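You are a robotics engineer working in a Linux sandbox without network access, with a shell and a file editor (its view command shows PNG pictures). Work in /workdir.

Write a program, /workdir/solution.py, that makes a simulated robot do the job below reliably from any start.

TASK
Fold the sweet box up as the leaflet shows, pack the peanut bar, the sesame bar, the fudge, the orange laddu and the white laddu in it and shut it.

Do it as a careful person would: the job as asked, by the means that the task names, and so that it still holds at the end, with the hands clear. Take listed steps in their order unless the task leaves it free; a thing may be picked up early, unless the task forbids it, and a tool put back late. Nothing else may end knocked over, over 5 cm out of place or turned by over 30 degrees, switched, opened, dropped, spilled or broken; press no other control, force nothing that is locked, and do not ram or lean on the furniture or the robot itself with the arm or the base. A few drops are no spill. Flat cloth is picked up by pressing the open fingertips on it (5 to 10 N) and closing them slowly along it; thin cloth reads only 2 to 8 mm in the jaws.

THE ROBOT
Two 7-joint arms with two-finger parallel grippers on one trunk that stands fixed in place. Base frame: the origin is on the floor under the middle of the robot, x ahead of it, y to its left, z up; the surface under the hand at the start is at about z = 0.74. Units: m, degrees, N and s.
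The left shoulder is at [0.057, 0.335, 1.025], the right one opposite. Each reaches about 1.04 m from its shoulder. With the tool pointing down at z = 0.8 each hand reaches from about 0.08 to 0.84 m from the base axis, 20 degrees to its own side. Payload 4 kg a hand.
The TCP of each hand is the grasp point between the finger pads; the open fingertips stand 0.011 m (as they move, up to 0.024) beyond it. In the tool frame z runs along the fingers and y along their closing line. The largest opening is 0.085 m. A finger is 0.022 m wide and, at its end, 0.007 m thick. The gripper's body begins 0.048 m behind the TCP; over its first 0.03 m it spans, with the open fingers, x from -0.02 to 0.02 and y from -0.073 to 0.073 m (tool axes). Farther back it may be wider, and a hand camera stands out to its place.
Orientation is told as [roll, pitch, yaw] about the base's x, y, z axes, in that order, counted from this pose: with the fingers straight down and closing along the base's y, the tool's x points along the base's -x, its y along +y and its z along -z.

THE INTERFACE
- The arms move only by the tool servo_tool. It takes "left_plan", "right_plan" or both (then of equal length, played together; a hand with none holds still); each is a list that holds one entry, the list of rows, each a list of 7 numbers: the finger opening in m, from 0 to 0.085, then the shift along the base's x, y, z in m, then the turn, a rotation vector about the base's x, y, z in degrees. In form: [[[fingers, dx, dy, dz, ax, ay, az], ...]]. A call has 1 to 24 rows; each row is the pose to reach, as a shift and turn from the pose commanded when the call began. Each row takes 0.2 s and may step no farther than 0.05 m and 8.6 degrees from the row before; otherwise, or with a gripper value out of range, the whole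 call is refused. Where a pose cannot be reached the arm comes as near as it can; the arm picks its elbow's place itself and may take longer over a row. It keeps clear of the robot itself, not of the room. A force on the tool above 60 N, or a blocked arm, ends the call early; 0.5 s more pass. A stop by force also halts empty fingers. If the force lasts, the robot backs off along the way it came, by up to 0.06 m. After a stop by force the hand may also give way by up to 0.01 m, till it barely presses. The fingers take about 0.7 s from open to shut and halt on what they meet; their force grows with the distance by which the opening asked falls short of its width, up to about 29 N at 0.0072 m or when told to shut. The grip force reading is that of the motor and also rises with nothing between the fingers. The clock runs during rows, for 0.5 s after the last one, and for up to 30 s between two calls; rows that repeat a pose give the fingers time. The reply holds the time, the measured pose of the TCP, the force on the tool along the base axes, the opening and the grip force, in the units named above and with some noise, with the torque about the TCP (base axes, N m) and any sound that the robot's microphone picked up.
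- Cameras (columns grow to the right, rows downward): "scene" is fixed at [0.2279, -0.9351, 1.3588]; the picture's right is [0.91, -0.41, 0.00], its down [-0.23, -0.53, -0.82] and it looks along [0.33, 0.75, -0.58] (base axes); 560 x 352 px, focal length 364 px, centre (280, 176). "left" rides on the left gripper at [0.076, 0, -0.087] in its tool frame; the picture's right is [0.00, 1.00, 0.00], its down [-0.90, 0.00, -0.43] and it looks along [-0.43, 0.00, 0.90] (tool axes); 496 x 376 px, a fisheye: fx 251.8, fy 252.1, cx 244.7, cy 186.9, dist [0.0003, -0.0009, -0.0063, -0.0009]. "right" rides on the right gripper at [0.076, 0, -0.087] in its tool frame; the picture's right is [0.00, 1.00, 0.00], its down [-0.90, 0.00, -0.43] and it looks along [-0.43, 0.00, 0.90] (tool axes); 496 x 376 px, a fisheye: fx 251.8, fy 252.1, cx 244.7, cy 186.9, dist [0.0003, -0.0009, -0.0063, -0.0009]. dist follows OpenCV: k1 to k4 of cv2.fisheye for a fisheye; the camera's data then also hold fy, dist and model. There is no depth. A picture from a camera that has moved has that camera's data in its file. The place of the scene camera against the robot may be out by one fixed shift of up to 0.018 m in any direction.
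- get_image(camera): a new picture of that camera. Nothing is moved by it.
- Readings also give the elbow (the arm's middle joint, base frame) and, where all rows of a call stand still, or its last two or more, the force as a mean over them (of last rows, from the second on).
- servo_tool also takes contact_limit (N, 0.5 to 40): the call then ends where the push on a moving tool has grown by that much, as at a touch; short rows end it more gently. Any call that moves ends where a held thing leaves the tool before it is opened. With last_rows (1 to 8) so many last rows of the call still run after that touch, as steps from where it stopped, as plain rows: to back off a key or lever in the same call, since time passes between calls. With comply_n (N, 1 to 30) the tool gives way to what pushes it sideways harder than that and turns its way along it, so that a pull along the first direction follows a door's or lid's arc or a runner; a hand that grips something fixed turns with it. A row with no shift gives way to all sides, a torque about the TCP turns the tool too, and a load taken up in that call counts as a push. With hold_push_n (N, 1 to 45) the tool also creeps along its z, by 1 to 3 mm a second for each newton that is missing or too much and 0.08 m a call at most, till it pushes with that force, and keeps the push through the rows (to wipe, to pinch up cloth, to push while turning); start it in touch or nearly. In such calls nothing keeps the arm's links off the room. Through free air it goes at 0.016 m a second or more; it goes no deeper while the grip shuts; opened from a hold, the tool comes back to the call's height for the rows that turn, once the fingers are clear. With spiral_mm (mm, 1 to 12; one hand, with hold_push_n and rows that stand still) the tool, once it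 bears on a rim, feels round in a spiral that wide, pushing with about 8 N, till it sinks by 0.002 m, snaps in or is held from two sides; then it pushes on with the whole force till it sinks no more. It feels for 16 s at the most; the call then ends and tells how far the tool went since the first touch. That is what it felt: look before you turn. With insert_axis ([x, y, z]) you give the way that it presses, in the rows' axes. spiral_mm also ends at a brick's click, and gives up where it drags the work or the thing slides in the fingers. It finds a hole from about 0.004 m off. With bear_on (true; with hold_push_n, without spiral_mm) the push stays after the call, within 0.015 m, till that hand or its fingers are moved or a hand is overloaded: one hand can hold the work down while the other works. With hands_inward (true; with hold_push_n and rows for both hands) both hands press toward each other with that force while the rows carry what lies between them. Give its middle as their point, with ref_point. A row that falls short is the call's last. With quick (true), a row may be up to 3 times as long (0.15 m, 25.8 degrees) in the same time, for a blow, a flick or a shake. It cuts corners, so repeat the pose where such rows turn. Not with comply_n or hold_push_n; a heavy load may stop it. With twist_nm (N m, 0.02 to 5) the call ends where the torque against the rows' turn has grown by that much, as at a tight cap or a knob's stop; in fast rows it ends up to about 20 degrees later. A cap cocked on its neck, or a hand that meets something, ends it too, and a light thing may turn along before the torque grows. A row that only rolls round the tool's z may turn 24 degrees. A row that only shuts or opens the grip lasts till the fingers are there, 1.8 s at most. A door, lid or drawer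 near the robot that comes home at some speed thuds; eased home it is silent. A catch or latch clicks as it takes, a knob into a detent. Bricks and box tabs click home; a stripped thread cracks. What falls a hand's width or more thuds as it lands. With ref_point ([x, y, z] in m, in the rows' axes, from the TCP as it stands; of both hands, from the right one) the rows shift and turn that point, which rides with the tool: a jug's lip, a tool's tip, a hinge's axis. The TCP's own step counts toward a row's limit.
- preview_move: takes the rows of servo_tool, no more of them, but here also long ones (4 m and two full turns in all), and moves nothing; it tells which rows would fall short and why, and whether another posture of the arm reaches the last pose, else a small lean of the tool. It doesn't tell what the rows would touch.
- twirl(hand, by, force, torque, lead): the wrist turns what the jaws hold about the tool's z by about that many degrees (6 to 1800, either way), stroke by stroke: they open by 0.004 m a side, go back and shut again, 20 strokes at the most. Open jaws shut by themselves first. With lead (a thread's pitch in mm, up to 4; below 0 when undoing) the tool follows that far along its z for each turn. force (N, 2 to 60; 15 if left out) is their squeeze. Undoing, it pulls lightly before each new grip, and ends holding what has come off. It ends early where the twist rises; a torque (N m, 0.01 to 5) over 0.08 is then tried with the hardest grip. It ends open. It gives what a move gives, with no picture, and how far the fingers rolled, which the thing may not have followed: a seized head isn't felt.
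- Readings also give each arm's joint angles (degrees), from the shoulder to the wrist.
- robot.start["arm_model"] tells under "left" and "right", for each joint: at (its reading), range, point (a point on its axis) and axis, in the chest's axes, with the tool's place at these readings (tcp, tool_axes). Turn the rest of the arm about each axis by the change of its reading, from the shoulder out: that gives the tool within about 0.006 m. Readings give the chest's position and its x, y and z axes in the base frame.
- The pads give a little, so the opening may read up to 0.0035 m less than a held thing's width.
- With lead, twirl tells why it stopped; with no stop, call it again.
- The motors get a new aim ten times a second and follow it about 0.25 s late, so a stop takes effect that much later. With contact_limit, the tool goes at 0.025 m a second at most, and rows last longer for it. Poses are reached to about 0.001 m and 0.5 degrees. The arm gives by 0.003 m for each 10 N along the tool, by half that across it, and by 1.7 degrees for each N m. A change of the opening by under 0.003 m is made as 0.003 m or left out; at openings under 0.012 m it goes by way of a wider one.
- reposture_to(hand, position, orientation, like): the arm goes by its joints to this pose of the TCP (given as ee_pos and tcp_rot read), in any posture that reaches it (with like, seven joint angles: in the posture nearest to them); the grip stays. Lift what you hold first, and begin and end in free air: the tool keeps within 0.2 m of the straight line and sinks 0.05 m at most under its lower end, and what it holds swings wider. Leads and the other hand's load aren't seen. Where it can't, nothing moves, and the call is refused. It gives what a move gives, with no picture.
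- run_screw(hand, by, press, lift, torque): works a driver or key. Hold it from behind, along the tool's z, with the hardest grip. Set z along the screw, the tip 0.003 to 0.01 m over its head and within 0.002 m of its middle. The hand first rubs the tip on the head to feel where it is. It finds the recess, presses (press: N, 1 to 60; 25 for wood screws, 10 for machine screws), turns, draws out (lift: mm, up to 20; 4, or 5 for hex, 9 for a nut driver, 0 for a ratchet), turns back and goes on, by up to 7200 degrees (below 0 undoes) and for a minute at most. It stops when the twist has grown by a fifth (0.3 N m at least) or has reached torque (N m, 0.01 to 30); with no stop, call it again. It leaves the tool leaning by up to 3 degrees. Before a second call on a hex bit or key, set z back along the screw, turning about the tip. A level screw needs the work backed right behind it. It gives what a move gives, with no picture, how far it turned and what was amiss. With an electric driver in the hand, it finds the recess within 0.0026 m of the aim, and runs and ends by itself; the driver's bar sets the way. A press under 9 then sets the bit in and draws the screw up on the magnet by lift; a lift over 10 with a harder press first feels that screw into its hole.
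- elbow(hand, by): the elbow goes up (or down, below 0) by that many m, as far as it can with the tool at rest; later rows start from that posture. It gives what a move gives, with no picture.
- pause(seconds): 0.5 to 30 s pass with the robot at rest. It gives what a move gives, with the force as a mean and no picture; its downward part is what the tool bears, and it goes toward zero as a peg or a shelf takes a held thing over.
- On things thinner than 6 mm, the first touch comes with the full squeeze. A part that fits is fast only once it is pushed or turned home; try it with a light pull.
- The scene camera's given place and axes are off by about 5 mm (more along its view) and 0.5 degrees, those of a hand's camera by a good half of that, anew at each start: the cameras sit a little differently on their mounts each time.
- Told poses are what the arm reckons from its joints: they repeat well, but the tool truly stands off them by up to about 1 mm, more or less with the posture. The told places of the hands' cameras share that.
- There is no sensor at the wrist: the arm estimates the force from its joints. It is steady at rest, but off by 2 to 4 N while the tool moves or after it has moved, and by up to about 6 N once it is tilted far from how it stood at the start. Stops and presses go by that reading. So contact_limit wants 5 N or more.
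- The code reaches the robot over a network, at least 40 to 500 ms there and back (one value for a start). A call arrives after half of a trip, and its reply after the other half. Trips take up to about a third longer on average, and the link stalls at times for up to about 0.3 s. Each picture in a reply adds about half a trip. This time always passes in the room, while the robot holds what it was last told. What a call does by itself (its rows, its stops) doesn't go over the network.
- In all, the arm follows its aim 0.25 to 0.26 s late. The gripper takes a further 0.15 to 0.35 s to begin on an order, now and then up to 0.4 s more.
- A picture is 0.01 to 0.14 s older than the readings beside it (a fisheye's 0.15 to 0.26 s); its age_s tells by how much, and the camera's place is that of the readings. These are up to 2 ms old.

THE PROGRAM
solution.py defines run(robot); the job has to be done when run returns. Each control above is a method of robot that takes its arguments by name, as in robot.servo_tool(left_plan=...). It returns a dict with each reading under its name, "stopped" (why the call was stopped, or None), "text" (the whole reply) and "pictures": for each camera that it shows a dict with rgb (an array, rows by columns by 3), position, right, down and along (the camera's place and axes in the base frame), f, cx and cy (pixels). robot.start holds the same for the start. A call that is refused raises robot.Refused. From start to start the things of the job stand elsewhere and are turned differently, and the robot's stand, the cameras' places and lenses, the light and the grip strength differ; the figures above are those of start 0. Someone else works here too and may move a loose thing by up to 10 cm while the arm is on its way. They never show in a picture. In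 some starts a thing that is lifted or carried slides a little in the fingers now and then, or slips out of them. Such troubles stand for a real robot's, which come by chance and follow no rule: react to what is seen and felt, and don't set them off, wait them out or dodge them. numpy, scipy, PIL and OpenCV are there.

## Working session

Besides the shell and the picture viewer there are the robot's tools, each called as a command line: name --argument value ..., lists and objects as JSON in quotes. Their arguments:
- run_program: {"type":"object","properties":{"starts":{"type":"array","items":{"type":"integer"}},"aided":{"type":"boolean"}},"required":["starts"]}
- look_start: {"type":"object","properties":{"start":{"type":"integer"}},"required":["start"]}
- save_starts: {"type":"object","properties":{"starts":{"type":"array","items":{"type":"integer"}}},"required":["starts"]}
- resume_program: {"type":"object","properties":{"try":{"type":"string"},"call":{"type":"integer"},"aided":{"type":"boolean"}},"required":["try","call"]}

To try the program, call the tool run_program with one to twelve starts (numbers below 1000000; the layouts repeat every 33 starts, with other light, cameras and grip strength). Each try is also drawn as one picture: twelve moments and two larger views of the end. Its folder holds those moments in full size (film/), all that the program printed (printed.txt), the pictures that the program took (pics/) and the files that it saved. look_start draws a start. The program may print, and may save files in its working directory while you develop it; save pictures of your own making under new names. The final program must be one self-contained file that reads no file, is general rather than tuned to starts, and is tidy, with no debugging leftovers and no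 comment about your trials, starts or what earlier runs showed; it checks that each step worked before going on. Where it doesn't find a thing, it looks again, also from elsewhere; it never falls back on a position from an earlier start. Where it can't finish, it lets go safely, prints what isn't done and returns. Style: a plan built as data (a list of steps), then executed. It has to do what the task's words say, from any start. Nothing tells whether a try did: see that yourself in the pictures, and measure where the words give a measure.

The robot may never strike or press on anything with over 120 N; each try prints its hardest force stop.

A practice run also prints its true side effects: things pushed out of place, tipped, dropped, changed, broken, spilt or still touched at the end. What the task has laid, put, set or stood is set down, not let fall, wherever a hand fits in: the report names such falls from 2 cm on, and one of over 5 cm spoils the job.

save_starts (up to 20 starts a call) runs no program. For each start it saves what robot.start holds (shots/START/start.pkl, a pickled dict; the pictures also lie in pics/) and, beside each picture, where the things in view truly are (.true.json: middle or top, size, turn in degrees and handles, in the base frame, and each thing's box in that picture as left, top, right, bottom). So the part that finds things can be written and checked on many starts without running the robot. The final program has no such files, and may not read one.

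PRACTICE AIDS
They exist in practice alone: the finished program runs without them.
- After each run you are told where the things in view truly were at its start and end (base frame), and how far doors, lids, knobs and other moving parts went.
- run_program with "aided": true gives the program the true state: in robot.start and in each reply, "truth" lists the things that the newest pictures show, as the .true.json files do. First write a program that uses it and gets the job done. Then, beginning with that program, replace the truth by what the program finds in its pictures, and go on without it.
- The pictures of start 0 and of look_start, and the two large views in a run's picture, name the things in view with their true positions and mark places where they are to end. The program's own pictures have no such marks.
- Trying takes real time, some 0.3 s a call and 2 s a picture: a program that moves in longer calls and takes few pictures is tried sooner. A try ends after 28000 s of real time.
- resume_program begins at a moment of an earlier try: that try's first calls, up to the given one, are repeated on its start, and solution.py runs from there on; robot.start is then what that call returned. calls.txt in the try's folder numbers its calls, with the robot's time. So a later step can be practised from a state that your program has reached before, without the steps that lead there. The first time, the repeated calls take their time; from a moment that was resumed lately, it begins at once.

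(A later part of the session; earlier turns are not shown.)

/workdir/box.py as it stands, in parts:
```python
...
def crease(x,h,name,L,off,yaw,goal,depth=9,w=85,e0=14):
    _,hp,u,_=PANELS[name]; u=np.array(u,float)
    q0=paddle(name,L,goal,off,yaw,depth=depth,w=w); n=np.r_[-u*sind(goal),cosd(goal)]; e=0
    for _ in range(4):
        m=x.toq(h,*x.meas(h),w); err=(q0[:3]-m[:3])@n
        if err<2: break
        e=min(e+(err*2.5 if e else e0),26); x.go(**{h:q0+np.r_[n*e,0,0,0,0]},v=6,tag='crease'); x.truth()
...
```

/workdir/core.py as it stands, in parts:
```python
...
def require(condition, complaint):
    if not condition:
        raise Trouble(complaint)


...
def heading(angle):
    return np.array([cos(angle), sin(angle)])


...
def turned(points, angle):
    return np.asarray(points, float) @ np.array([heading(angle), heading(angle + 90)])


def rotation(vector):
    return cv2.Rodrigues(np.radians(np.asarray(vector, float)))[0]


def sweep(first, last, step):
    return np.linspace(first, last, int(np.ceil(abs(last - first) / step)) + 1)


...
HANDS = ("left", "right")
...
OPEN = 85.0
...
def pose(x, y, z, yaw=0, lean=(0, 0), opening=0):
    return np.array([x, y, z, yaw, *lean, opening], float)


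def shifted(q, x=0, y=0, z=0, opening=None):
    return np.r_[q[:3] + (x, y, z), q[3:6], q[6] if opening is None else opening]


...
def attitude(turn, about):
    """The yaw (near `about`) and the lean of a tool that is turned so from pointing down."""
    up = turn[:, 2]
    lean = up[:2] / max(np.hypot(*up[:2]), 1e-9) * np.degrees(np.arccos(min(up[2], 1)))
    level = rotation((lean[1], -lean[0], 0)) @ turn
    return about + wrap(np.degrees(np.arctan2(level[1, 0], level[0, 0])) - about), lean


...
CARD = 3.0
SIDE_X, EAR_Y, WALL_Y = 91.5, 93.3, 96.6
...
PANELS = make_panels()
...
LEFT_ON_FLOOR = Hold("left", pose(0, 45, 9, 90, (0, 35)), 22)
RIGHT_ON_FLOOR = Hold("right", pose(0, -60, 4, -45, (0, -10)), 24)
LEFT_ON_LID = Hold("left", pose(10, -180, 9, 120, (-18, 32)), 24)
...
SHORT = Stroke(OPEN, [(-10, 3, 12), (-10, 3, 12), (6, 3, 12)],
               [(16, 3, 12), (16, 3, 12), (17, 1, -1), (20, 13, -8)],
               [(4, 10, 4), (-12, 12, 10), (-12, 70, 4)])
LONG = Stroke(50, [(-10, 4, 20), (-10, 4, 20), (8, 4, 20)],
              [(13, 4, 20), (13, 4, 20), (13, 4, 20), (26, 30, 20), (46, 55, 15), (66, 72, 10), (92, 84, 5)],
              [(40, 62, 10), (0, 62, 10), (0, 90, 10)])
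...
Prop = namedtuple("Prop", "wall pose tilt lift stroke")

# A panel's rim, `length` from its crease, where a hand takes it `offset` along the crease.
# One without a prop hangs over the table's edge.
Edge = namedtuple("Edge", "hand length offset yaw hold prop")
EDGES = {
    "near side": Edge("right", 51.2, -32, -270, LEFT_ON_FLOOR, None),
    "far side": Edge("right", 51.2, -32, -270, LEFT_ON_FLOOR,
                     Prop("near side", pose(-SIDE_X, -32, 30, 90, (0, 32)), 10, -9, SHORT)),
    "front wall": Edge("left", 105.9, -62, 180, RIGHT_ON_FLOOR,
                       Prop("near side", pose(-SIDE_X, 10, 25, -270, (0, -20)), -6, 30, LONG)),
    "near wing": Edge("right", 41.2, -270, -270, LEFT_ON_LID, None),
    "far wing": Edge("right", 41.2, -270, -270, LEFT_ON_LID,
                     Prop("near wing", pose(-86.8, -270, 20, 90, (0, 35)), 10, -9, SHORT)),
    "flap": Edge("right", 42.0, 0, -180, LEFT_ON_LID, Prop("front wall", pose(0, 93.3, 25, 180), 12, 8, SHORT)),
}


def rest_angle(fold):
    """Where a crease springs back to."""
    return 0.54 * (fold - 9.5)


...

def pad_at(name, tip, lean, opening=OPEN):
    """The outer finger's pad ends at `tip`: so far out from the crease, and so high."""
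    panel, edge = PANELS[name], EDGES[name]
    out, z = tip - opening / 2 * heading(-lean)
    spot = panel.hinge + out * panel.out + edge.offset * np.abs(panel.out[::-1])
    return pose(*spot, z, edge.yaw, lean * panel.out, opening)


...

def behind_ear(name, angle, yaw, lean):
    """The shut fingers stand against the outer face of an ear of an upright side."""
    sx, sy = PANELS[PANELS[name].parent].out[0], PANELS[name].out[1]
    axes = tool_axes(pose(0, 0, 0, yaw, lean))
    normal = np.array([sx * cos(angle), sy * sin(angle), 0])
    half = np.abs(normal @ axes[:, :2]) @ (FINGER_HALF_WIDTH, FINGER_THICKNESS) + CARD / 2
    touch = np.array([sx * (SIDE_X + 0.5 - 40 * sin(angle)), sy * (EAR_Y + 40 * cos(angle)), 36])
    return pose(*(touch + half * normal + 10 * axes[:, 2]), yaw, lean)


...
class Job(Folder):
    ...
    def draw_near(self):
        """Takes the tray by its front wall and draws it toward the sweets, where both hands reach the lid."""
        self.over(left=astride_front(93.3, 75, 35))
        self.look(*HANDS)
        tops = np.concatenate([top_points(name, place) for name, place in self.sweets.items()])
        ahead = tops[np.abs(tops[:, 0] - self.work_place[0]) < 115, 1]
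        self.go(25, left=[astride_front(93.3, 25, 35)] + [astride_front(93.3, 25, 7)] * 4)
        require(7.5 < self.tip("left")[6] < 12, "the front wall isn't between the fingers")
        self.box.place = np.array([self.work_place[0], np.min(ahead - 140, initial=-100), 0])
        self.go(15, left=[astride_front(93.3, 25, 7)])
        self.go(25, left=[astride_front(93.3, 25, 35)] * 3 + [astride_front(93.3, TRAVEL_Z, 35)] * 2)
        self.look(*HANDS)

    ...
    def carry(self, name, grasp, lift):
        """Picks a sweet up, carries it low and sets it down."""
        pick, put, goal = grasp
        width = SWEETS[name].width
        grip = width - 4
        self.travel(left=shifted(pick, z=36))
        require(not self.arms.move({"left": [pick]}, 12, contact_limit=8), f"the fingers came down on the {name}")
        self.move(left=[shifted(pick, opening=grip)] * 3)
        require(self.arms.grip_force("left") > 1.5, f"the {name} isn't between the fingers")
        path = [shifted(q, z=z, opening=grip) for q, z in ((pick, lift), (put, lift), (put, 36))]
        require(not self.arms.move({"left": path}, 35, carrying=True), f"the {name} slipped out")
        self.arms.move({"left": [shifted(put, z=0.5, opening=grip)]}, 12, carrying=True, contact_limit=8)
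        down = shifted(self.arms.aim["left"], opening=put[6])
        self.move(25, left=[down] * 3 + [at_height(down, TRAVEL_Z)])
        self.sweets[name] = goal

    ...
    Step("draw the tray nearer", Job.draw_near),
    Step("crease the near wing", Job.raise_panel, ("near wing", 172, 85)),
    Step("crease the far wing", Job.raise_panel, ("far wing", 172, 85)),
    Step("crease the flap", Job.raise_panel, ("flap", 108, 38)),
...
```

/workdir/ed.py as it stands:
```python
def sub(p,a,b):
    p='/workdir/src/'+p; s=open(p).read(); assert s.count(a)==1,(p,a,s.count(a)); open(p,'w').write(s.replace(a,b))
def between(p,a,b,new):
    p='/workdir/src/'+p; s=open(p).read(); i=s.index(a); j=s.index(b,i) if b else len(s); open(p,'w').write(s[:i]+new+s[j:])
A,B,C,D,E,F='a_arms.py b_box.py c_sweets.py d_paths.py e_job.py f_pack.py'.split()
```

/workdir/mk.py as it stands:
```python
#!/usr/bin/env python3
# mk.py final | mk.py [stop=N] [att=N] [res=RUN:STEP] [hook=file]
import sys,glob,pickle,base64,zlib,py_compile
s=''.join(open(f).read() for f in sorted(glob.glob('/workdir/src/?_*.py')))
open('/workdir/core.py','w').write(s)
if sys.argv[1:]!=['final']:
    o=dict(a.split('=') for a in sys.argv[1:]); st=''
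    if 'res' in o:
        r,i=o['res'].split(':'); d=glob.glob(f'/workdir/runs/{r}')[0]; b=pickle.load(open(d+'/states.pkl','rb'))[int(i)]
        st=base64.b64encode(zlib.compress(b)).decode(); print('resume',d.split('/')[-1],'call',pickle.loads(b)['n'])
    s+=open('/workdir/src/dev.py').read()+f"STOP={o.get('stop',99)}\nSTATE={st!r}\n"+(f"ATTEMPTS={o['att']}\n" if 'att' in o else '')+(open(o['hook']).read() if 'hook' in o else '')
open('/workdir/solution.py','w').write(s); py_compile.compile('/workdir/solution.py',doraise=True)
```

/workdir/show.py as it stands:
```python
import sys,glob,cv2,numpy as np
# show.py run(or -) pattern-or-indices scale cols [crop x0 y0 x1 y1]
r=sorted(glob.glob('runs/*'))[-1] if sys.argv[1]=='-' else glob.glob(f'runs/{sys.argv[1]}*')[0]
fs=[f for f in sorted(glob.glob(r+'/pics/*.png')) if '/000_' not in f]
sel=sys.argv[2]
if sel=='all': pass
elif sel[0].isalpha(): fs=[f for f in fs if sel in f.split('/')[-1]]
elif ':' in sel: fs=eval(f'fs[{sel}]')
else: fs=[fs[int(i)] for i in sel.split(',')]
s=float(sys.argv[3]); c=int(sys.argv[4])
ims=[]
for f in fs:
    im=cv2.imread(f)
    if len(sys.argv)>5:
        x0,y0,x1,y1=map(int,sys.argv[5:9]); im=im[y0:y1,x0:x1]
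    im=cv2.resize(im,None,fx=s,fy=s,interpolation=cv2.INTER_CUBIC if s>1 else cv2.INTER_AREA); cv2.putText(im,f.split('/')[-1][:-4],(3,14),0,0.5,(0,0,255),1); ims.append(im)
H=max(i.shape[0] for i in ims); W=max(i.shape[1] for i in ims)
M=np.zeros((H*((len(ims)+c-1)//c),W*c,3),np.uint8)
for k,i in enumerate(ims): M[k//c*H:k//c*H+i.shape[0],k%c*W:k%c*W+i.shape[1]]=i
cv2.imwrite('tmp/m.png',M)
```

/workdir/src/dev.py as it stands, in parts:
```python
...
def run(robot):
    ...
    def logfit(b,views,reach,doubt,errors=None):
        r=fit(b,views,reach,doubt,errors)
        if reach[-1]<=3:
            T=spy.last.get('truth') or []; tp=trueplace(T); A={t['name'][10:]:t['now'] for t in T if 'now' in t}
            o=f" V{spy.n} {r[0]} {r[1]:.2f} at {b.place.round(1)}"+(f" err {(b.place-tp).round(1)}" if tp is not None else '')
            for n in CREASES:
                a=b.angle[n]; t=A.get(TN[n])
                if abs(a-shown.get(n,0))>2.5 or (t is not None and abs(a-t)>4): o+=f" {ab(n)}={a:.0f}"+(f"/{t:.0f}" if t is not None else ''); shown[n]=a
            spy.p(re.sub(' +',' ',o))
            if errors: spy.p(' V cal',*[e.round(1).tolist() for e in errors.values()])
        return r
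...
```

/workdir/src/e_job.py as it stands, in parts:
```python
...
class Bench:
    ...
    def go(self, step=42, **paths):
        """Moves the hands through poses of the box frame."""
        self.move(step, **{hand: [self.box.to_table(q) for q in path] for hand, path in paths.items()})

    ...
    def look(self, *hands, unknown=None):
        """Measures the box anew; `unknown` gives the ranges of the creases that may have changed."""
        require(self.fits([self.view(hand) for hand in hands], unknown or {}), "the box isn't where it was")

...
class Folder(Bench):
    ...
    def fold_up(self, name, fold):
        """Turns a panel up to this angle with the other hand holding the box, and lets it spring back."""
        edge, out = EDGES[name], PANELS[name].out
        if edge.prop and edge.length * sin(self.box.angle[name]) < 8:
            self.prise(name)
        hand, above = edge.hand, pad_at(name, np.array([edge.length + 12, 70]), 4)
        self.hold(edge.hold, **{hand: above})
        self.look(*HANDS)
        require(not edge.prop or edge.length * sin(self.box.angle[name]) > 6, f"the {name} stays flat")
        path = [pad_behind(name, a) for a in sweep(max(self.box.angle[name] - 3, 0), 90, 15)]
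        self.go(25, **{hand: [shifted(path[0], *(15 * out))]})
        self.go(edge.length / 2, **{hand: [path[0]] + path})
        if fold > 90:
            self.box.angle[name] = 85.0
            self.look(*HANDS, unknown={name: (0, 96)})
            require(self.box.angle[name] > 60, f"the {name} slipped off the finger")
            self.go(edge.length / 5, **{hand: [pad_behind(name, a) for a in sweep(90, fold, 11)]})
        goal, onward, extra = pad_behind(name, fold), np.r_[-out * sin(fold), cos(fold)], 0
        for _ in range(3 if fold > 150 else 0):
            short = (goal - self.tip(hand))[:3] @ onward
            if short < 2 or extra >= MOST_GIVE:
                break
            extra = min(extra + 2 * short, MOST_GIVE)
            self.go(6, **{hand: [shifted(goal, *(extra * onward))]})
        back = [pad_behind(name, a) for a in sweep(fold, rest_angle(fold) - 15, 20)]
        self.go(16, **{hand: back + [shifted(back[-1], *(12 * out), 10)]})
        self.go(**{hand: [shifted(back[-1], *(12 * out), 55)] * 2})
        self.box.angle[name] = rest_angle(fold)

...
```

View /workdir/tmp/m.png

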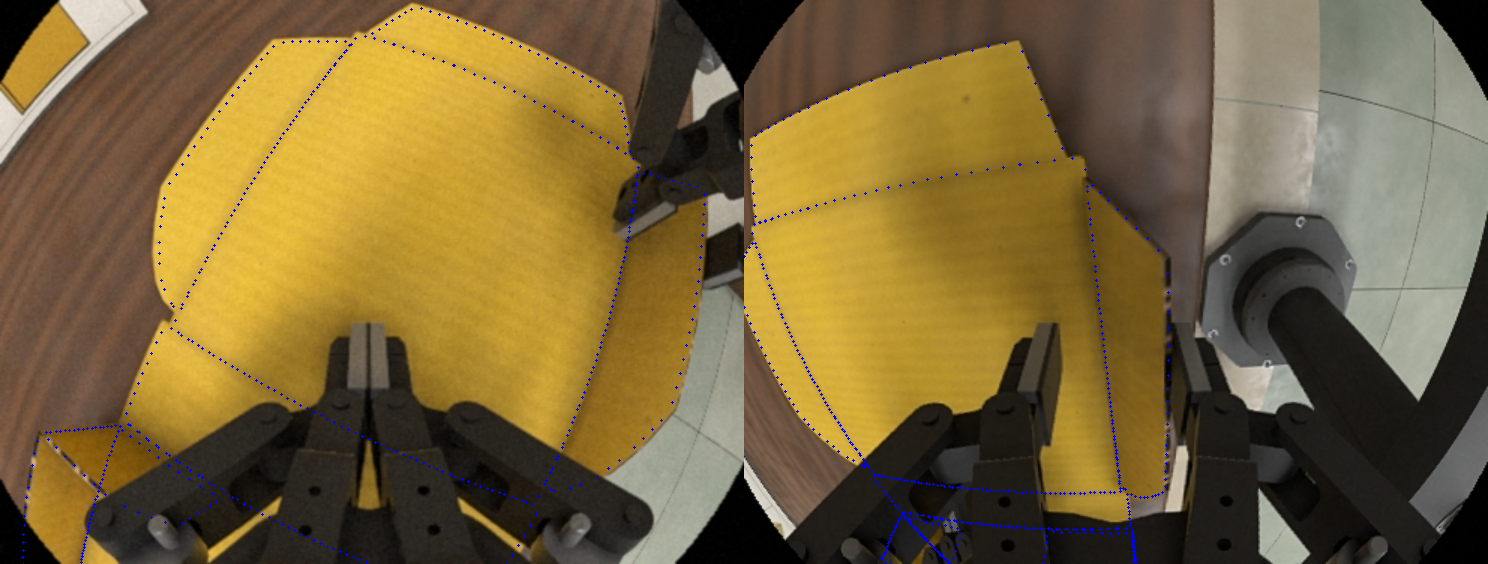

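```bash
cd /workdir && python3 - <<'E'
from ed import *
between(D,"# A panel's rim, `length`","def rest_angle","""# A panel's rim, `length` from its crease, where a hand takes it `offset` along the crease.
# One without a prop hangs over the table's edge, and the wrist sways aside to keep off the trunk.
Edge = namedtuple("Edge", "hand length offset yaw hold prop sway", defaults=[None, 0])
EDGES = {
    "near side": Edge("right", 51.2, -32, -270, LEFT_ON_FLOOR, sway=28),
    "far side": Edge("right", 51.2, -32, -270, LEFT_ON_FLOOR,
                     Prop("near side", pose(-SIDE_X, -32, 30, 90, (0, 32)), 10, -9, SHORT)),
    "front wall": Edge("left", 105.9, -62, 180, RIGHT_ON_FLOOR,
                       Prop("near side", pose(-SIDE_X, 10, 25, -270, (0, -20)), -6, 30, LONG)),
    "near wing": Edge("right", 41.2, -258, -270, LEFT_ON_LID, sway=-30),
    "far wing": Edge("right", 41.2, -258, -270, LEFT_ON_LID,
                     Prop("near wing", pose(-86.8, -258, 20, 90, (0, 35)), 10, -9, SHORT)),
    "flap": Edge("right", 42.0, 0, -180, LEFT_ON_LID, Prop("front wall", pose(0, 93.3, 25, 180), 12, 8, SHORT)),
}


""")
between(D,"def pad_at","def behind_ear",'''def pad_at(name, tip, lean, opening=OPEN, sway=0):
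    """The outer finger's pad ends at `tip`: so far out from the crease, and so high."""
    panel, edge = PANELS[name], EDGES[name]
    out, z = tip - opening / 2 * heading(-lean)
    spot = panel.hinge + out * panel.out + edge.offset * np.abs(panel.out[::-1])
    turn = rotation((*turned(lean * panel.out, 90), 0)) @ rotation((-sway, 0, 0)) @ rotation((0, 0, edge.yaw))
    return pose(*spot, z, *attitude(turn, edge.yaw), opening)


def pad_behind(name, angle):
    """The pad pushes against the rim and the outer face of a panel."""
    edge = EDGES[name]
    rim = edge.length * heading(angle) + CARD / 2 * (heading(angle - 90) + (0, 1))
    if edge.prop:
        lean, push = np.interp(angle, (60, 90), (11, 0)), np.interp(angle, (0, 15, 45, 90), (10, 15, 14, 3))
        depth = min(np.interp(angle, (30, 60, 90, 100), (14, 24, 22, 9)), rim[1] - 1.5 if angle < 90 else 99)
    else:
        lean, push = np.interp(angle, (35, 90), (26, 0)), np.interp(angle, (0, 20, 90), (3, 8, 3))
        depth = np.interp(angle, (0, 90, 100), (26, 22, 9))
    tip = rim - depth * heading(max(angle, 90 - lean)) - (push * (angle <= 90), 0)
    return pad_at(name, tip, lean, np.interp(angle, (40, 90), (OPEN, 36)), edge.sway * lean / 26)


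''')
sub(E,"""        self.go(25, **{hand: [shifted(path[0], *(15 * out))]})
""","""        self.go(25, **{hand: [shifted(path[0], *(12 * out), z) for z in (50, 0)]})
""")
sub(E,"""            require(self.box.angle[name] > 60, f"the {name} slipped off the finger")""","""            require(self.box.angle[name] > 45, f"the {name} slipped off the finger")""")
sub(F,"np.array([self.work_place[0], np.min(ahead - 140, initial=-100), 0])","np.array([min(self.work_place[0], self.table_edge + 95), np.min(ahead - 140, initial=-100), 0])")
E
./mk.py && python3 dry.py;  ./mk.py att=1 res=044_start19:12
```

```text
time [320.3000000000001]
(4, 'fold_up:11') {'gap': 10}
(4, 'fold_up:16') {'gap': 8}
(4, 'fold_up:25') {'gap': 8}
(5, 'fold_up:16') {'gap': 8}
(5, 'fold_up:25') {'gap': 8}
(6, 'turn_ear:7') {'gap': 10}
(7, 'hold:4') {'Lmax': 733}
(7, 'turn_ear:6') {'Lmax': 730}
(13, 'fold_up:16') {'gap': 2}
(13, 'fold_up:25') {'gap': 2}
(22, 'shut_lid:8') {'Rmax': 722}
(22, 'shut_lid:28') {'gap': -4}
(22, 'shut_lid:30') {'gap': 2}
resume 044_start19 call 143
```

```bash
cd /workdir && python3 - <<'E'
from ed import *
sub(D,'Edge("right", 41.2, -258, -270, LEFT_ON_LID, sway=-30)','Edge("right", 41.2, -270, -270, LEFT_ON_LID, sway=-30)')
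E
./mk.py att=1 res=044_start19:12
```

```text
resume 044_start19 call 143
```

resume_program --try "044_start19" --call 143 --aided true

```text
start 19: the program ran to its end; ended at 237 s after 19 calls; force stops 0; side effects: wj box lid is still touched; picture: runs/045_start19/film.png
truly, at the start (base frame, m): sweet box middle [0.613, -0.16, 0.741], turned 179.0 degrees; peanut bar middle [0.688, 0.139, 0.75], turned -86.0 degrees; sweet box inside top [0.613, -0.162, 0.743], turned 179.0 degrees; sesame bar middle [0.655, 0.297, 0.75], turned -92.0 degrees; fudge middle [0.493, 0.278, 0.751], turned 94.0 degrees; orange laddu middle [0.519, 0.138, 0.756], turned 178.0 degrees; white laddu middle [0.795, 0.105, 0.756], turned 117.0 degrees; sweet box right side middle [0.496, -0.158, 0.741], turned to 0.0 degrees (shut 90.0, open 0.0); sweet box right front ear middle [0.498, -0.036, 0.741], turned to -0.0 degrees (shut 90.0, open 0.0); sweet box right back ear middle [0.495, -0.28, 0.741], turned to 0.0 degrees (shut 90.0, open 0.0); sweet box front wall middle [0.615, -0.038, 0.741], turned to -0.0 degrees (shut 90.0, open 0.0); sweet box wall top middle [0.615, -0.009, 0.741], turned to -0.0 degrees (shut 90.0, open 0.0); sweet box inner wall middle [0.616, 0.02, 0.741], turned to 0.0 degrees (shut 90.0, open 0.0); sweet box back wall middle [0.612, -0.282, 0.741], turned to -0.0 degrees (shut 90.0, open 0.0); sweet box left side middle [0.73, -0.162, 0.741], turned to 0.0 degrees (shut 90.0, open 0.0); sweet box left front ear middle [0.732, -0.039, 0.741], turned to -0.0 degrees (shut 90.0, open 0.0)
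truly, at the end (base frame, m): sweet box middle [0.517, -0.101, 0.742], turned -180.0 degrees; peanut bar middle [0.688, 0.139, 0.75], turned -86.0 degrees; sesame bar middle [0.655, 0.297, 0.75], turned -92.0 degrees; white laddu middle [0.795, 0.105, 0.756], turned 117.0 degrees; sweet box back wall middle [0.517, -0.223, 0.742], turned to -0.1 degrees (shut 90.0, open 0.0); sweet box right lid wing middle [0.411, -0.344, 0.739], turned to -11.7 degrees (shut 90.0, open 0.0); sweet box lid middle [0.518, -0.34, 0.742], turned to 0.1 degrees (shut 90.0, open 0.0); sweet box left back ear middle [0.581, -0.195, 0.768], turned to 88.7 degrees (shut 90.0, open 0.0); sweet box right back ear middle [0.454, -0.195, 0.769], turned to 88.4 degrees (shut 90.0, open 0.0); sweet box lid flap middle [0.518, -0.453, 0.742], turned to 0.0 degrees (shut 90.0, open 0.0); sweet box left lid wing middle [0.625, -0.344, 0.742], turned to 1.5 degrees (shut 90.0, open 0.0); sweet box left side middle [0.61, -0.101, 0.767], turned to 88.7 degrees (shut 90.0, open 0.0); sweet box right side middle [0.425, -0.101, 0.768], turned to 88.7 degrees (shut 90.0, open 0.0); sweet box inner wall middle [0.518, -0.011, 0.769], turned to 101.1 degrees (shut 90.0, open 0.0); leaflet middle [0.949, -0.205, 0.873], turned -102.0 degrees
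truly, parts that move: sweet box right side turns from 90 (shut) to 0 (open) degrees: 0 at the start, 0 to 88.8 on the way, 88.7 at the end; sweet box right front ear turns from 90 (shut) to 0 (open) degrees: -0 at the start, -0 to 89.6 on the way, 89.6 at the end; sweet box right back ear turns from 90 (shut) to 0 (open) degrees: 0 at the start, -38.1 to 172 on the way, 88.4 at the end; sweet box front wall turns from 90 (shut) to 0 (open) degrees: -0 at the start, -0 to 89.7 on the way, 89.6 at the end; sweet box wall top turns from 90 (shut) to 0 (open) degrees: -0 at the start, -0 to 79.7 on the way, 77.9 at the end; sweet box inner wall turns from 90 (shut) to 0 (open) degrees: 0 at the start, 0 to 101.1 on the way, 101.1 at the end; sweet box back wall turns from 90 (shut) to 0 (open) degrees: -0 at the start, -1 to -0 on the way, -0.1 at the end; sweet box left side turns from 90 (shut) to 0 (open) degrees: 0 at the start, 0 to 88.8 on the way, 88.7 at the end
```

```bash
cd /workdir && ./lg 1
```

```text
03/08:28
## 045_start19
== 12 draw the tray nearer (call 143, t 213)
144 draw_near:2 L-1,94,75 *fw90 *wt80 *iw99 *ns89 *nbe88 *fs89 *fbe89
V146 245 0.79 at [ 527.9 -188.3 -0.2] err [-0.9 -0.1 0.4] fw=89/90 wt=85/80 iw=95/99 ns=92/89 nfe=89 nbe=88/88 fs=87/89 ffe=89 fbe=88/89
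147 draw_near:6 L0,94,25 w9.6 g20 fl(1 3 2)
148 draw_near:9 L-1,94,26 w9.6 g20
V151 247 0.80 at [517.2 -99.1 0.2] err [-1.4 0.3 0.5] wt=85/78 iw=95/101
== 13 crease the near wing (call 151, t 223)
V157 230 0.81 at [ 519. -101.5 -0.3] err [-0.7 -0.1 0. ] iw=95/101
158 fold_up:10 fl(-2 5 26) R-90,-267,-1 fr(-4 2 11) *nwi-38
159 fold_up:11 fl(-2 6 23) R-67,-271,21 *nwi-12
V161 149 0.59 at [ 517.7 -100.4 0.5] err [0.4 0.7 0.5] iw=95/101 nwi=0/-12
V161 146 0.58 at [ 517.8 -100.3 0.4] err [0.5 0.8 0.5] iw=95/101 nwi=0/-12
XX 161 crease the near wing: the near wing slipped off the finger
XX FAILED
```

```bash
cd /workdir && python3 - <<'E'
from ed import *
sub(E,"[shifted(path[0], *(12 * out), z) for z in (50, 0)]","[shifted(path[0], *(26 * out), z) for z in (50, 0)]")
sub(E,"sweep(max(self.box.angle[name] - 3, 0), 90, 15)","sweep(self.box.angle[name] - 3, 90, 15)")
sub(E,"self.look(*HANDS, unknown={name: (0, 96)})\n            require(self.box.angle[name] > 45","self.look(*HANDS, unknown={name: (-21, 96)})\n            require(self.box.angle[name] > 45")
E
./mk.py att=1 res=045_start19:13
```

```text
resume 045_start19 call 151
```

resume_program --try "045_start19" --call 151 --aided true

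```text
start 19: the program ran to its end; ended at 316 s after 75 calls; force stops 0; side effects: wj box lid is still touched; picture: runs/046_start19/film.png
truly, at the start (base frame, m): sweet box middle [0.613, -0.16, 0.741], turned 179.0 degrees; peanut bar middle [0.688, 0.139, 0.75], turned -86.0 degrees; sweet box inside top [0.613, -0.162, 0.743], turned 179.0 degrees; sesame bar middle [0.655, 0.297, 0.75], turned -92.0 degrees; fudge middle [0.493, 0.278, 0.751], turned 94.0 degrees; orange laddu middle [0.519, 0.138, 0.756], turned 178.0 degrees; white laddu middle [0.795, 0.105, 0.756], turned 117.0 degrees; sweet box right side middle [0.496, -0.158, 0.741], turned to 0.0 degrees (shut 90.0, open 0.0); sweet box right front ear middle [0.498, -0.036, 0.741], turned to -0.0 degrees (shut 90.0, open 0.0); sweet box right back ear middle [0.495, -0.28, 0.741], turned to 0.0 degrees (shut 90.0, open 0.0); sweet box front wall middle [0.615, -0.038, 0.741], turned to -0.0 degrees (shut 90.0, open 0.0); sweet box wall top middle [0.615, -0.009, 0.741], turned to -0.0 degrees (shut 90.0, open 0.0); sweet box inner wall middle [0.616, 0.02, 0.741], turned to 0.0 degrees (shut 90.0, open 0.0); sweet box back wall middle [0.612, -0.282, 0.741], turned to -0.0 degrees (shut 90.0, open 0.0); sweet box left side middle [0.73, -0.162, 0.741], turned to 0.0 degrees (shut 90.0, open 0.0); sweet box left front ear middle [0.732, -0.039, 0.741], turned to -0.0 degrees (shut 90.0, open 0.0)
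truly, at the end (base frame, m): sweet box middle [0.532, -0.096, 0.742], turned 180.0 degrees; peanut bar middle [0.688, 0.139, 0.75], turned -86.0 degrees; sesame bar middle [0.655, 0.297, 0.75], turned -92.0 degrees; white laddu middle [0.795, 0.105, 0.756], turned 117.0 degrees; sweet box back wall middle [0.532, -0.218, 0.741], turned to -0.0 degrees (shut 90.0, open 0.0); sweet box lid middle [0.532, -0.335, 0.741], turned to 0.0 degrees (shut 90.0, open 0.0); sweet box lid flap middle [0.532, -0.447, 0.742], turned to 1.4 degrees (shut 90.0, open 0.0); sweet box left back ear middle [0.596, -0.19, 0.768], turned to 88.5 degrees (shut 90.0, open 0.0); sweet box right back ear middle [0.469, -0.19, 0.768], turned to 88.2 degrees (shut 90.0, open 0.0); sweet box left lid wing middle [0.619, -0.338, 0.762], turned to 88.6 degrees (shut 90.0, open 0.0); sweet box right lid wing middle [0.446, -0.338, 0.762], turned to 93.1 degrees (shut 90.0, open 0.0); sweet box left side middle [0.624, -0.096, 0.767], turned to 88.7 degrees (shut 90.0, open 0.0); sweet box right side middle [0.44, -0.095, 0.767], turned to 88.7 degrees (shut 90.0, open 0.0); sweet box inner wall middle [0.532, -0.006, 0.769], turned to 102.8 degrees (shut 90.0, open 0.0); leaflet middle [0.949, -0.205, 0.873], turned -102.0 degrees
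truly, parts that move: sweet box right side turns from 90 (shut) to 0 (open) degrees: 0 at the start, 0 to 88.7 on the way, 88.7 at the end; sweet box right front ear turns from 90 (shut) to 0 (open) degrees: -0 at the start, -0 to 89.6 on the way, 89.6 at the end; sweet box right back ear turns from 90 (shut) to 0 (open) degrees: 0 at the start, 0 to 88.5 on the way, 88.2 at the end; sweet box front wall turns from 90 (shut) to 0 (open) degrees: -0 at the start, -0 to 89.7 on the way, 89.6 at the end; sweet box wall top turns from 90 (shut) to 0 (open) degrees: -0 at the start, -0 to 79.7 on the way, 76.1 at the end; sweet box inner wall turns from 90 (shut) to 0 (open) degrees: 0 at the start, 0 to 102.8 on the way, 102.8 at the end; sweet box back wall turns from 90 (shut) to 0 (open) degrees: -0 at the start, -0.1 to -0 on the way, -0 at the end; sweet box left side turns from 90 (shut) to 0 (open) degrees: 0 at the start, 0 to 88.7 on the way, 88.7 at the end
```

```bash
cd /workdir && ./lg 1
```

```text
03/08:32
## 046_start19
== 13 crease the near wing (call 151, t 224)
152 hold:6 L11,-179,19 fl(1 1 3) R-98,-270,73 *ns89 *nbe88 *fs89 *fbe89
V157 225 0.80 at [ 518.7 -100.8 -0.3] err [-0.9 -0.2 0. ] fw=89 wt=85/78 iw=95/101 ns=91/89 nfe=89 nbe=87/88 fs=87/89 ffe=89 fbe=87/89
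158 fold_up:10 fl(-1 3 23) R-102,-270,-7 *wt78 *iw101
159 fold_up:11 fl(4 0 20) R-69,-270,21 w37.2 g3 fr(-5 -3 0) *nwi78
V161 169 0.66 at [518.8 -99.3 1.5] err [-0. 0.3 -0.2] wt=85/78 iw=95/101 nwi=79/78
162 fold_up:16 fl(4 1 21) R-37,-269,11 fr(-2 2 5) *nwi164
163 fold_up:23 fl(4 0 21) R-36,-269,6 w37.2 g2 fr(-2 2 9) *nwi172
164 fold_up:25 fl(4 1 21) R-79,-270,32 *nwi89
165 fold_up:26 fl(4 1 21) R-80,-270,77
V167 223 0.72 at [518. -99.6 2.2] err [-0.3 0.3 0.4] wt=85/78 iw=95/101 nwi=85/89
V171 223 0.92 at [518.5 -99.3 1.8] err [0.3 0.6 0.1] wt=85/78 iw=95/101
172 fold_up:10 fl(1 1 22) R-94,-270,22
173 fold_up:11 fl(1 1 22) R-68,-270,21 *nwi97
V175 173 0.72 at [519.2 -99.2 1.6] err [ 1. 0.7 -0.2] wt=85/78 iw=95/101 nwi=96/97
176 fold_up:16 fl(1 1 22) R-35,-270,7 fr(0 2 6) *nwi172
177 fold_up:23 fl(2 1 22) R-36,-270,6 w37.6 g3 fr(-2 1 15)
178 fold_up:25 fl(1 2 23) R-79,-270,31 *nwi95
179 fold_up:26 fl(1 1 22) R-79,-271,77
V181 278 0.89 at [517.5 -99.8 2.2] err [-0.8 0.1 0.4] wt=85/78 iw=95/101
== 14 crease the far wing (call 181, t 258)
V184 205 0.89 at [515.7 -97.7 2. ] err [-0.7 -1.1 0.4] wt=85/78 iw=95/101 nwi=93/95
185 prise:15 L-86,-258,21 w2.9 g27 *nwi92
186 prise:19 L-90,-258,11 w2.9 g26 fl(1 2 3) R100,-258,86 *nwi97
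187 prise:20 fl(0 1 7) R80,-258,13
188 prise:21 L-84,-258,18 w3.2 g26 fl(-9 1 0) R68,-258,10 fr(6 1 2) *fwi64
189 prise:22 L-87,-258,20 w2.9 g26 R97,-258,73 *nwi93 *fwi30
V192 185 0.81 at [530.3 -96.7 0.6] err [ 0.7 -0.6 0.1] wt=85/78 iw=95/101 nwi=90/93 fwi=29/30
V198 246 0.92 at [531.1 -98.4 0.8] err [-0.2 -0.3 0.3] wt=85/78 iw=95/101 nwi=89/93
199 fold_up:10 fl(-1 3 23) R91,-259,14
200 fold_up:11 fl(-2 4 24) R68,-259,21 w36.0 g2 fr(3 0 -4) *fwi88
V202 192 0.81 at [531.6 -98.1 0.2] err [-0.2 -0. 0.1] wt=85/78 iw=95/101 fwi=88/88
203 fold_up:16 fl(-3 2 24) R38,-258,12 fr(0 1 6) *fwi160
204 fold_up:23 fl(-3 2 24) R39,-258,5 w36.4 g2 fr(1 0 9) *fwi172
205 fold_up:25 fl(-3 3 24) R76,-258,31 *fwi89
206 fold_up:26 fl(-3 3 24) R76,-259,76
V208 208 0.79 at [532.1 -98.4 -0.2] err [-0.6 -0.3 0.3] wt=85/78 iw=95/101
== 15 crease the flap (call 208, t 292)
V211 251 0.87 at [531.8 -94.4 -0.5] err [ 0.1 -0.3 0.1] wt=85/78 iw=95/101 nwi=91
212 prise:15 L-1,94,25 w9.6 g32 *fw90 *nfe90 *ffe90
213 prise:19 L-1,99,33 w9.6 g32 R0,-346,86
214 prise:20 R0,-326,13 *l-10
215 prise:21 L-1,85,25 w9.6 g32 R0,-311,8 *l1
216 prise:22 L-1,94,25 w9.6 g32 fl(-1 1 4) R0,-343,74
V219 221 0.86 at [530.2 -93. -0. ] err [-0.4 0.4 0.3] wt=85/76 iw=95/103 f=5/1
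V225 203 0.77 at [531.4 -95.5 0.1] err [-1. 0.1 0.4] wt=85/76 iw=95/103
XX 225 crease the flap: the flap stays flat
XX FAILED
```

```bash
cd /workdir && python3 - <<'E'
from ed import *
sub(D,'''    "flap": Edge("right", 42.0, 0, -180, LEFT_ON_LID, Prop("front wall", pose(0, 93.3, 25, 180), 12, 8, SHORT)),
''','''    "flap": Edge("right", 42.0, -54, -180, LEFT_ON_LID,
                 Prop("near wing", pose(-86.8, -205, 16, 90, (0, 40)), 0, 21, SHORT)),
''')
sub(F,'("near wing", 172, 85)','("near wing", 172, 80)')
sub(F,'("far wing", 172, 85)','("far wing", 172, 80)')
E
./mk.py && python3 dry.py | grep '^(1[3-6]';  ./mk.py att=1 res=046_start19:15
```

```text
resume 046_start19 call 208
```

resume_program --try "046_start19" --call 208 --aided true

```text
start 19: the program ran to its end; ended at 361 s after 48 calls; force stops 0; side effects: wj peanut was dropped, not set down; peanut bar was let fall 5 cm into its place; picture: runs/047_start19/film.png
truly, at the start (base frame, m): sweet box middle [0.613, -0.16, 0.741], turned 179.0 degrees; peanut bar middle [0.688, 0.139, 0.75], turned -86.0 degrees; sweet box inside top [0.613, -0.162, 0.743], turned 179.0 degrees; sesame bar middle [0.655, 0.297, 0.75], turned -92.0 degrees; fudge middle [0.493, 0.278, 0.751], turned 94.0 degrees; orange laddu middle [0.519, 0.138, 0.756], turned 178.0 degrees; white laddu middle [0.795, 0.105, 0.756], turned 117.0 degrees; sweet box right side middle [0.496, -0.158, 0.741], turned to 0.0 degrees (shut 90.0, open 0.0); sweet box right front ear middle [0.498, -0.036, 0.741], turned to -0.0 degrees (shut 90.0, open 0.0); sweet box right back ear middle [0.495, -0.28, 0.741], turned to 0.0 degrees (shut 90.0, open 0.0); sweet box front wall middle [0.615, -0.038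, 0.741], turned to -0.0 degrees (shut 90.0, open 0.0); sweet box wall top middle [0.615, -0.009, 0.741], turned to -0.0 degrees (shut 90.0, open 0.0); sweet box inner wall middle [0.616, 0.02, 0.741], turned to 0.0 degrees (shut 90.0, open 0.0); sweet box back wall middle [0.612, -0.282, 0.741], turned to -0.0 degrees (shut 90.0, open 0.0); sweet box left side middle [0.73, -0.162, 0.741], turned to 0.0 degrees (shut 90.0, open 0.0); sweet box left front ear middle [0.732, -0.039, 0.741], turned to -0.0 degrees (shut 90.0, open 0.0)
truly, at the end (base frame, m): sweet box middle [0.53, -0.086, 0.741], turned -180.0 degrees; peanut bar middle [0.683, 0.133, 0.75], turned -88.0 degrees; sweet box inside top [0.53, -0.087, 0.743], turned -180.0 degrees; sesame bar middle [0.655, 0.297, 0.75], turned -92.0 degrees; fudge middle [0.493, 0.278, 0.751], turned 94.0 degrees; orange laddu middle [0.519, 0.138, 0.756], turned 178.0 degrees; white laddu middle [0.795, 0.105, 0.756], turned 117.0 degrees; sweet box left front ear middle [0.593, 0.008, 0.768], turned to 89.6 degrees (shut 90.0, open 0.0); sweet box lid flap middle [0.53, -0.402, 0.86], turned to 45.3 degrees (shut 90.0, open 0.0); sweet box wall top middle [0.53, 0.008, 0.793], turned to 78.1 degrees (shut 90.0, open 0.0); sweet box front wall middle [0.53, 0.011, 0.767], turned to 89.6 degrees (shut 90.0, open 0.0); sweet box inner wall middle [0.53, 0.004, 0.769], turned to 100.9 degrees (shut 90.0, open 0.0); sweet box left side middle [0.622, -0.086, 0.767], turned to 88.6 degrees (shut 90.0, open 0.0); sweet box lid middle [0.53, -0.311, 0.802], turned to -1.3 degrees (shut 90.0, open 0.0); sweet box right lid wing middle [0.444, -0.306, 0.822], turned to 91.0 degrees (shut 90.0, open 0.0); sweet box left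 lid wing middle [0.618, -0.306, 0.822], turned to 88.6 degrees (shut 90.0, open 0.0)
truly, parts that move: sweet box right side turns from 90 (shut) to 0 (open) degrees: 0 at the start, 0 to 88.7 on the way, 88.6 at the end; sweet box right front ear turns from 90 (shut) to 0 (open) degrees: -0 at the start, -0 to 89.6 on the way, 89.6 at the end; sweet box right back ear turns from 90 (shut) to 0 (open) degrees: 0 at the start, 0 to 88.5 on the way, 88.5 at the end; sweet box front wall turns from 90 (shut) to 0 (open) degrees: -0 at the start, -0 to 89.6 on the way, 89.6 at the end; sweet box wall top turns from 90 (shut) to 0 (open) degrees: -0 at the start, -0 to 78.1 on the way, 78.1 at the end; sweet box inner wall turns from 90 (shut) to 0 (open) degrees: 0 at the start, 0 to 101.1 on the way, 100.9 at the end; sweet box back wall turns from 90 (shut) to 0 (open) degrees: -0 at the start, -0 to 88.3 on the way, 25.9 at the end; sweet box left side turns from 90 (shut) to 0 (open) degrees: 0 at the start, 0 to 88.7 on the way, 88.6 at the end
```

```bash
cd /workdir && sed -i 's/if abs(a-shown.get(n,0))>2.5 or (t is not None and abs(a-t)>4):/if n not in ("wall top","inner wall") and (abs(a-shown.get(n,0))>5 or (t is not None and abs(a-t)>5)):/' src/dev.py; ./lg 1
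```

```text
03/08:36
## 047_start19
== 15 crease the flap (call 208, t 292)
209 prise:13 L-87,-205,76 R-54,-345,87 *wt78 *ns89 *nbe88 *nwi93 *fs89 *fbe88 *fwi89
V211 139 0.65 at [531.2 -94.8 -0.6] err [-0.5 -0.5 -0.2] fw=89 wt=85/78 iw=95/101 ns=90/89 nfe=89/90 nbe=87/88 nwi=92/93 fs=89/89 ffe=89 fbe=87/88 fwi=84/89
212 prise:15 L-87,-205,16 w2.9 g27 *iw101 *nfe90
213 prise:19 L-87,-205,37 w2.9 g26 R-54,-345,87 *nwi86
215 prise:21 L-86,-206,16 w2.9 g27 fl(-3 16 6) R-52,-318,13 fr(2 -13 8) *f52 *nwi92
216 prise:22 L-87,-205,16 w2.9 g27 R-54,-344,74 *f23
V219 142 0.75 at [529.5 -93.9 0. ] err [-0.9 0.4 -0.3] wt=85/78 iw=95/101 f=21/23 fwi=84/89
V225 197 0.85 at [531.2 -96.5 0.3] err [-0.5 -0.1 -0. ] wt=85/78 iw=95/101 f=25/23
226 fold_up:10 fl(-1 3 24) R-54,-338,10
227 fold_up:11 fl(-1 4 24) R-54,-313,21 w36.7 g2 fr(1 -6 -4) *f89
V229 137 0.67 at [533.1 -95.1 0.1] err [0.4 0.7 0. ] wt=85/78 iw=95/101 f=90/89 nwi=87/91
230 fold_up:16 fl(-1 4 24) R-53,-305,34 w36.4 g2 fr(1 -4 0) *f105
231 fold_up:25 fl(-1 4 24) R-54,-318,28 *f52
232 fold_up:26 fl(-1 4 24) R-54,-318,74
V234 186 0.79 at [531.7 -95.7 0.2] err [-1.1 -0.6 0.1] wt=85/78 iw=95/101 f=54/52
== 16 fold the back wall up (call 234, t 323)
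235 hold:6 L-1,45,18 R0,-389,85 *ffe90
V239 222 0.85 at [530.6 -91.4 -0.2] err [-1. -1. 0.1] wt=85/78 iw=95/101 nwi=90 fwi=88
240 raise_back:5 fl(1 0 22) R0,-342,23 w2.9 g27 *fw90 *f59
241 raise_back:7 fl(-1 -2 20) R0,-171,242 w3.2 g27 *l10 *f44
242 raise_back:7 fl(0 -2 20) R0,-55,251 w3.2 g27 *bw88 *f41
243 raise_back:8 fl(0 -3 19) R0,-271,183 w3.2 g27 fr(-1 3 -2) *l1 *f44
244 raise_back:9 fl(1 -1 20) R-1,-275,230 *bw26
V246 235 0.82 at [532.2 -90.7 -0.5] err [ 0.6 -0.7 -0.4] wt=85/78 iw=95/101 bw=25/26 f=49/45
== 17 pack the peanut bar (call 246, t 346)
V249 253 0.81 at [531. -85.8 -0.1] err [ 1.3 0.1 -0.1] wt=85/78 iw=95/101 f=46/45 ns=87/89
S251 peanut 0.85 e[0, 0]
254 carry:7 L155,225,7 w38.4 g6
!! 255 stopped in row 5 (left hand): the held thing left the tool; the commanded pose is now the measured one
XX 255 pack the peanut bar: the peanut bar slipped out
XX FAILED
```

```bash
cd /workdir && tail -8 runs/047_start19/calls.txt | cut -c1-400; cat runs/047_start19/printed.txt | tail -3; ls runs/047_start19/film; python3 show.py 047 -2,-1 1.3 2
```

```text
249 351.1 s get_image
250 353.6 s servo_tool
251 353.6 s get_image
252 356.1 s servo_tool
253 358.1 s servo_tool
254 359.5 s servo_tool
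255 360.8 s servo_tool
256 360.9 s get_image
00_223s.png
01_237s.png
02_251s.png
03_265s.png
04_279s.png
05_296s.png
06_296s.png
07_312s.png
08_329s.png
09_346s.png
10_361s.png
11_361s.png
```

View /workdir/runs/047_start19/film.png

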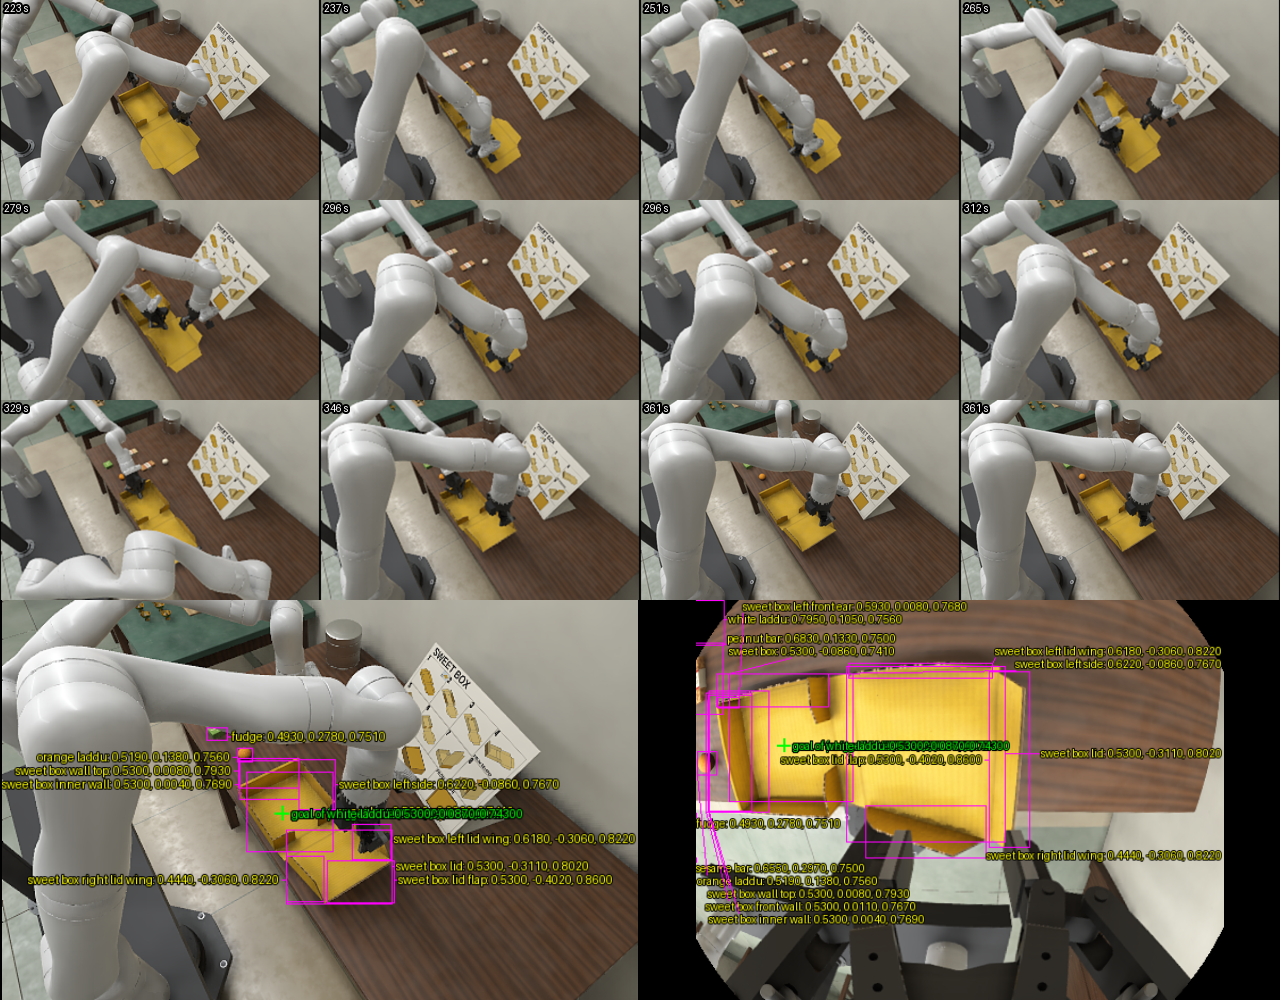

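```bash
cd /workdir && python3 - <<'E'
from ed import *
sub(F,"grip = width - 4","grip = width - 3.3")
E
./mk.py res=047_start19:17
```

```text
resume 047_start19 call 246
```

resume_program --try "047_start19" --call 246 --aided true

```text
start 19: the program ran to its end; ended at 611 s after 177 calls; force stops 0; side effects: wj fudge broken; picture: runs/048_start19/film.png
truly, at the start (base frame, m): sweet box middle [0.613, -0.16, 0.741], turned 179.0 degrees; peanut bar middle [0.688, 0.139, 0.75], turned -86.0 degrees; sweet box inside top [0.613, -0.162, 0.743], turned 179.0 degrees; sesame bar middle [0.655, 0.297, 0.75], turned -92.0 degrees; fudge middle [0.493, 0.278, 0.751], turned 94.0 degrees; orange laddu middle [0.519, 0.138, 0.756], turned 178.0 degrees; white laddu middle [0.795, 0.105, 0.756], turned 117.0 degrees; sweet box right side middle [0.496, -0.158, 0.741], turned to 0.0 degrees (shut 90.0, open 0.0); sweet box right front ear middle [0.498, -0.036, 0.741], turned to -0.0 degrees (shut 90.0, open 0.0); sweet box right back ear middle [0.495, -0.28, 0.741], turned to 0.0 degrees (shut 90.0, open 0.0); sweet box front wall middle [0.615, -0.038, 0.741], turned to -0.0 degrees (shut 90.0, open 0.0); sweet box wall top middle [0.615, -0.009, 0.741], turned to -0.0 degrees (shut 90.0, open 0.0); sweet box inner wall middle [0.616, 0.02, 0.741], turned to 0.0 degrees (shut 90.0, open 0.0); sweet box back wall middle [0.612, -0.282, 0.741], turned to -0.0 degrees (shut 90.0, open 0.0); sweet box left side middle [0.73, -0.162, 0.741], turned to 0.0 degrees (shut 90.0, open 0.0); sweet box left front ear middle [0.732, -0.039, 0.741], turned to -0.0 degrees (shut 90.0, open 0.0)
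truly, at the end (base frame, m): sweet box middle [0.53, -0.086, 0.741], turned -180.0 degrees; peanut bar middle [0.561, -0.12, 0.753], turned 179.0 degrees; sweet box inside top [0.53, -0.087, 0.743], turned -180.0 degrees; sesame bar middle [0.504, -0.117, 0.753], turned 180.0 degrees; fudge middle [0.492, 0.278, 0.751], turned 94.0 degrees; orange laddu middle [0.519, 0.138, 0.756], turned 178.0 degrees; white laddu middle [0.795, 0.105, 0.756], turned 117.0 degrees; sweet box right lid wing middle [0.444, -0.306, 0.822], turned to 91.0 degrees (shut 90.0, open 0.0); sweet box lid middle [0.53, -0.311, 0.802], turned to -1.3 degrees (shut 90.0, open 0.0); sweet box lid flap middle [0.53, -0.402, 0.86], turned to 45.3 degrees (shut 90.0, open 0.0); sweet box right back ear middle [0.466, -0.18, 0.768], turned to 88.5 degrees (shut 90.0, open 0.0); sweet box left lid wing middle [0.618, -0.306, 0.822], turned to 88.6 degrees (shut 90.0, open 0.0); sweet box back wall middle [0.53, -0.205, 0.753], turned to 25.9 degrees (shut 90.0, open 0.0); sweet box right side middle [0.438, -0.086, 0.767], turned to 88.6 degrees (shut 90.0, open 0.0); sweet box left back ear middle [0.594, -0.179, 0.768], turned to 88.7 degrees (shut 90.0, open 0.0); sweet box left side middle [0.622, -0.086, 0.767], turned to 88.6 degrees (shut 90.0, open 0.0)
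truly, parts that move: sweet box right side turns from 90 (shut) to 0 (open) degrees: 0 at the start, 0 to 88.7 on the way, 88.6 at the end; sweet box right front ear turns from 90 (shut) to 0 (open) degrees: -0 at the start, -0 to 89.6 on the way, 89.6 at the end; sweet box right back ear turns from 90 (shut) to 0 (open) degrees: 0 at the start, 0 to 89.5 on the way, 88.5 at the end; sweet box front wall turns from 90 (shut) to 0 (open) degrees: -0 at the start, -0 to 89.6 on the way, 89.6 at the end; sweet box wall top turns from 90 (shut) to 0 (open) degrees: -0 at the start, -0 to 78.1 on the way, 78.1 at the end; sweet box inner wall turns from 90 (shut) to 0 (open) degrees: 0 at the start, 0 to 101.1 on the way, 100.9 at the end; sweet box back wall turns from 90 (shut) to 0 (open) degrees: -0 at the start, -0 to 88.3 on the way, 25.9 at the end; sweet box left side turns from 90 (shut) to 0 (open) degrees: 0 at the start, 0 to 88.6 on the way, 88.6 at the end
```

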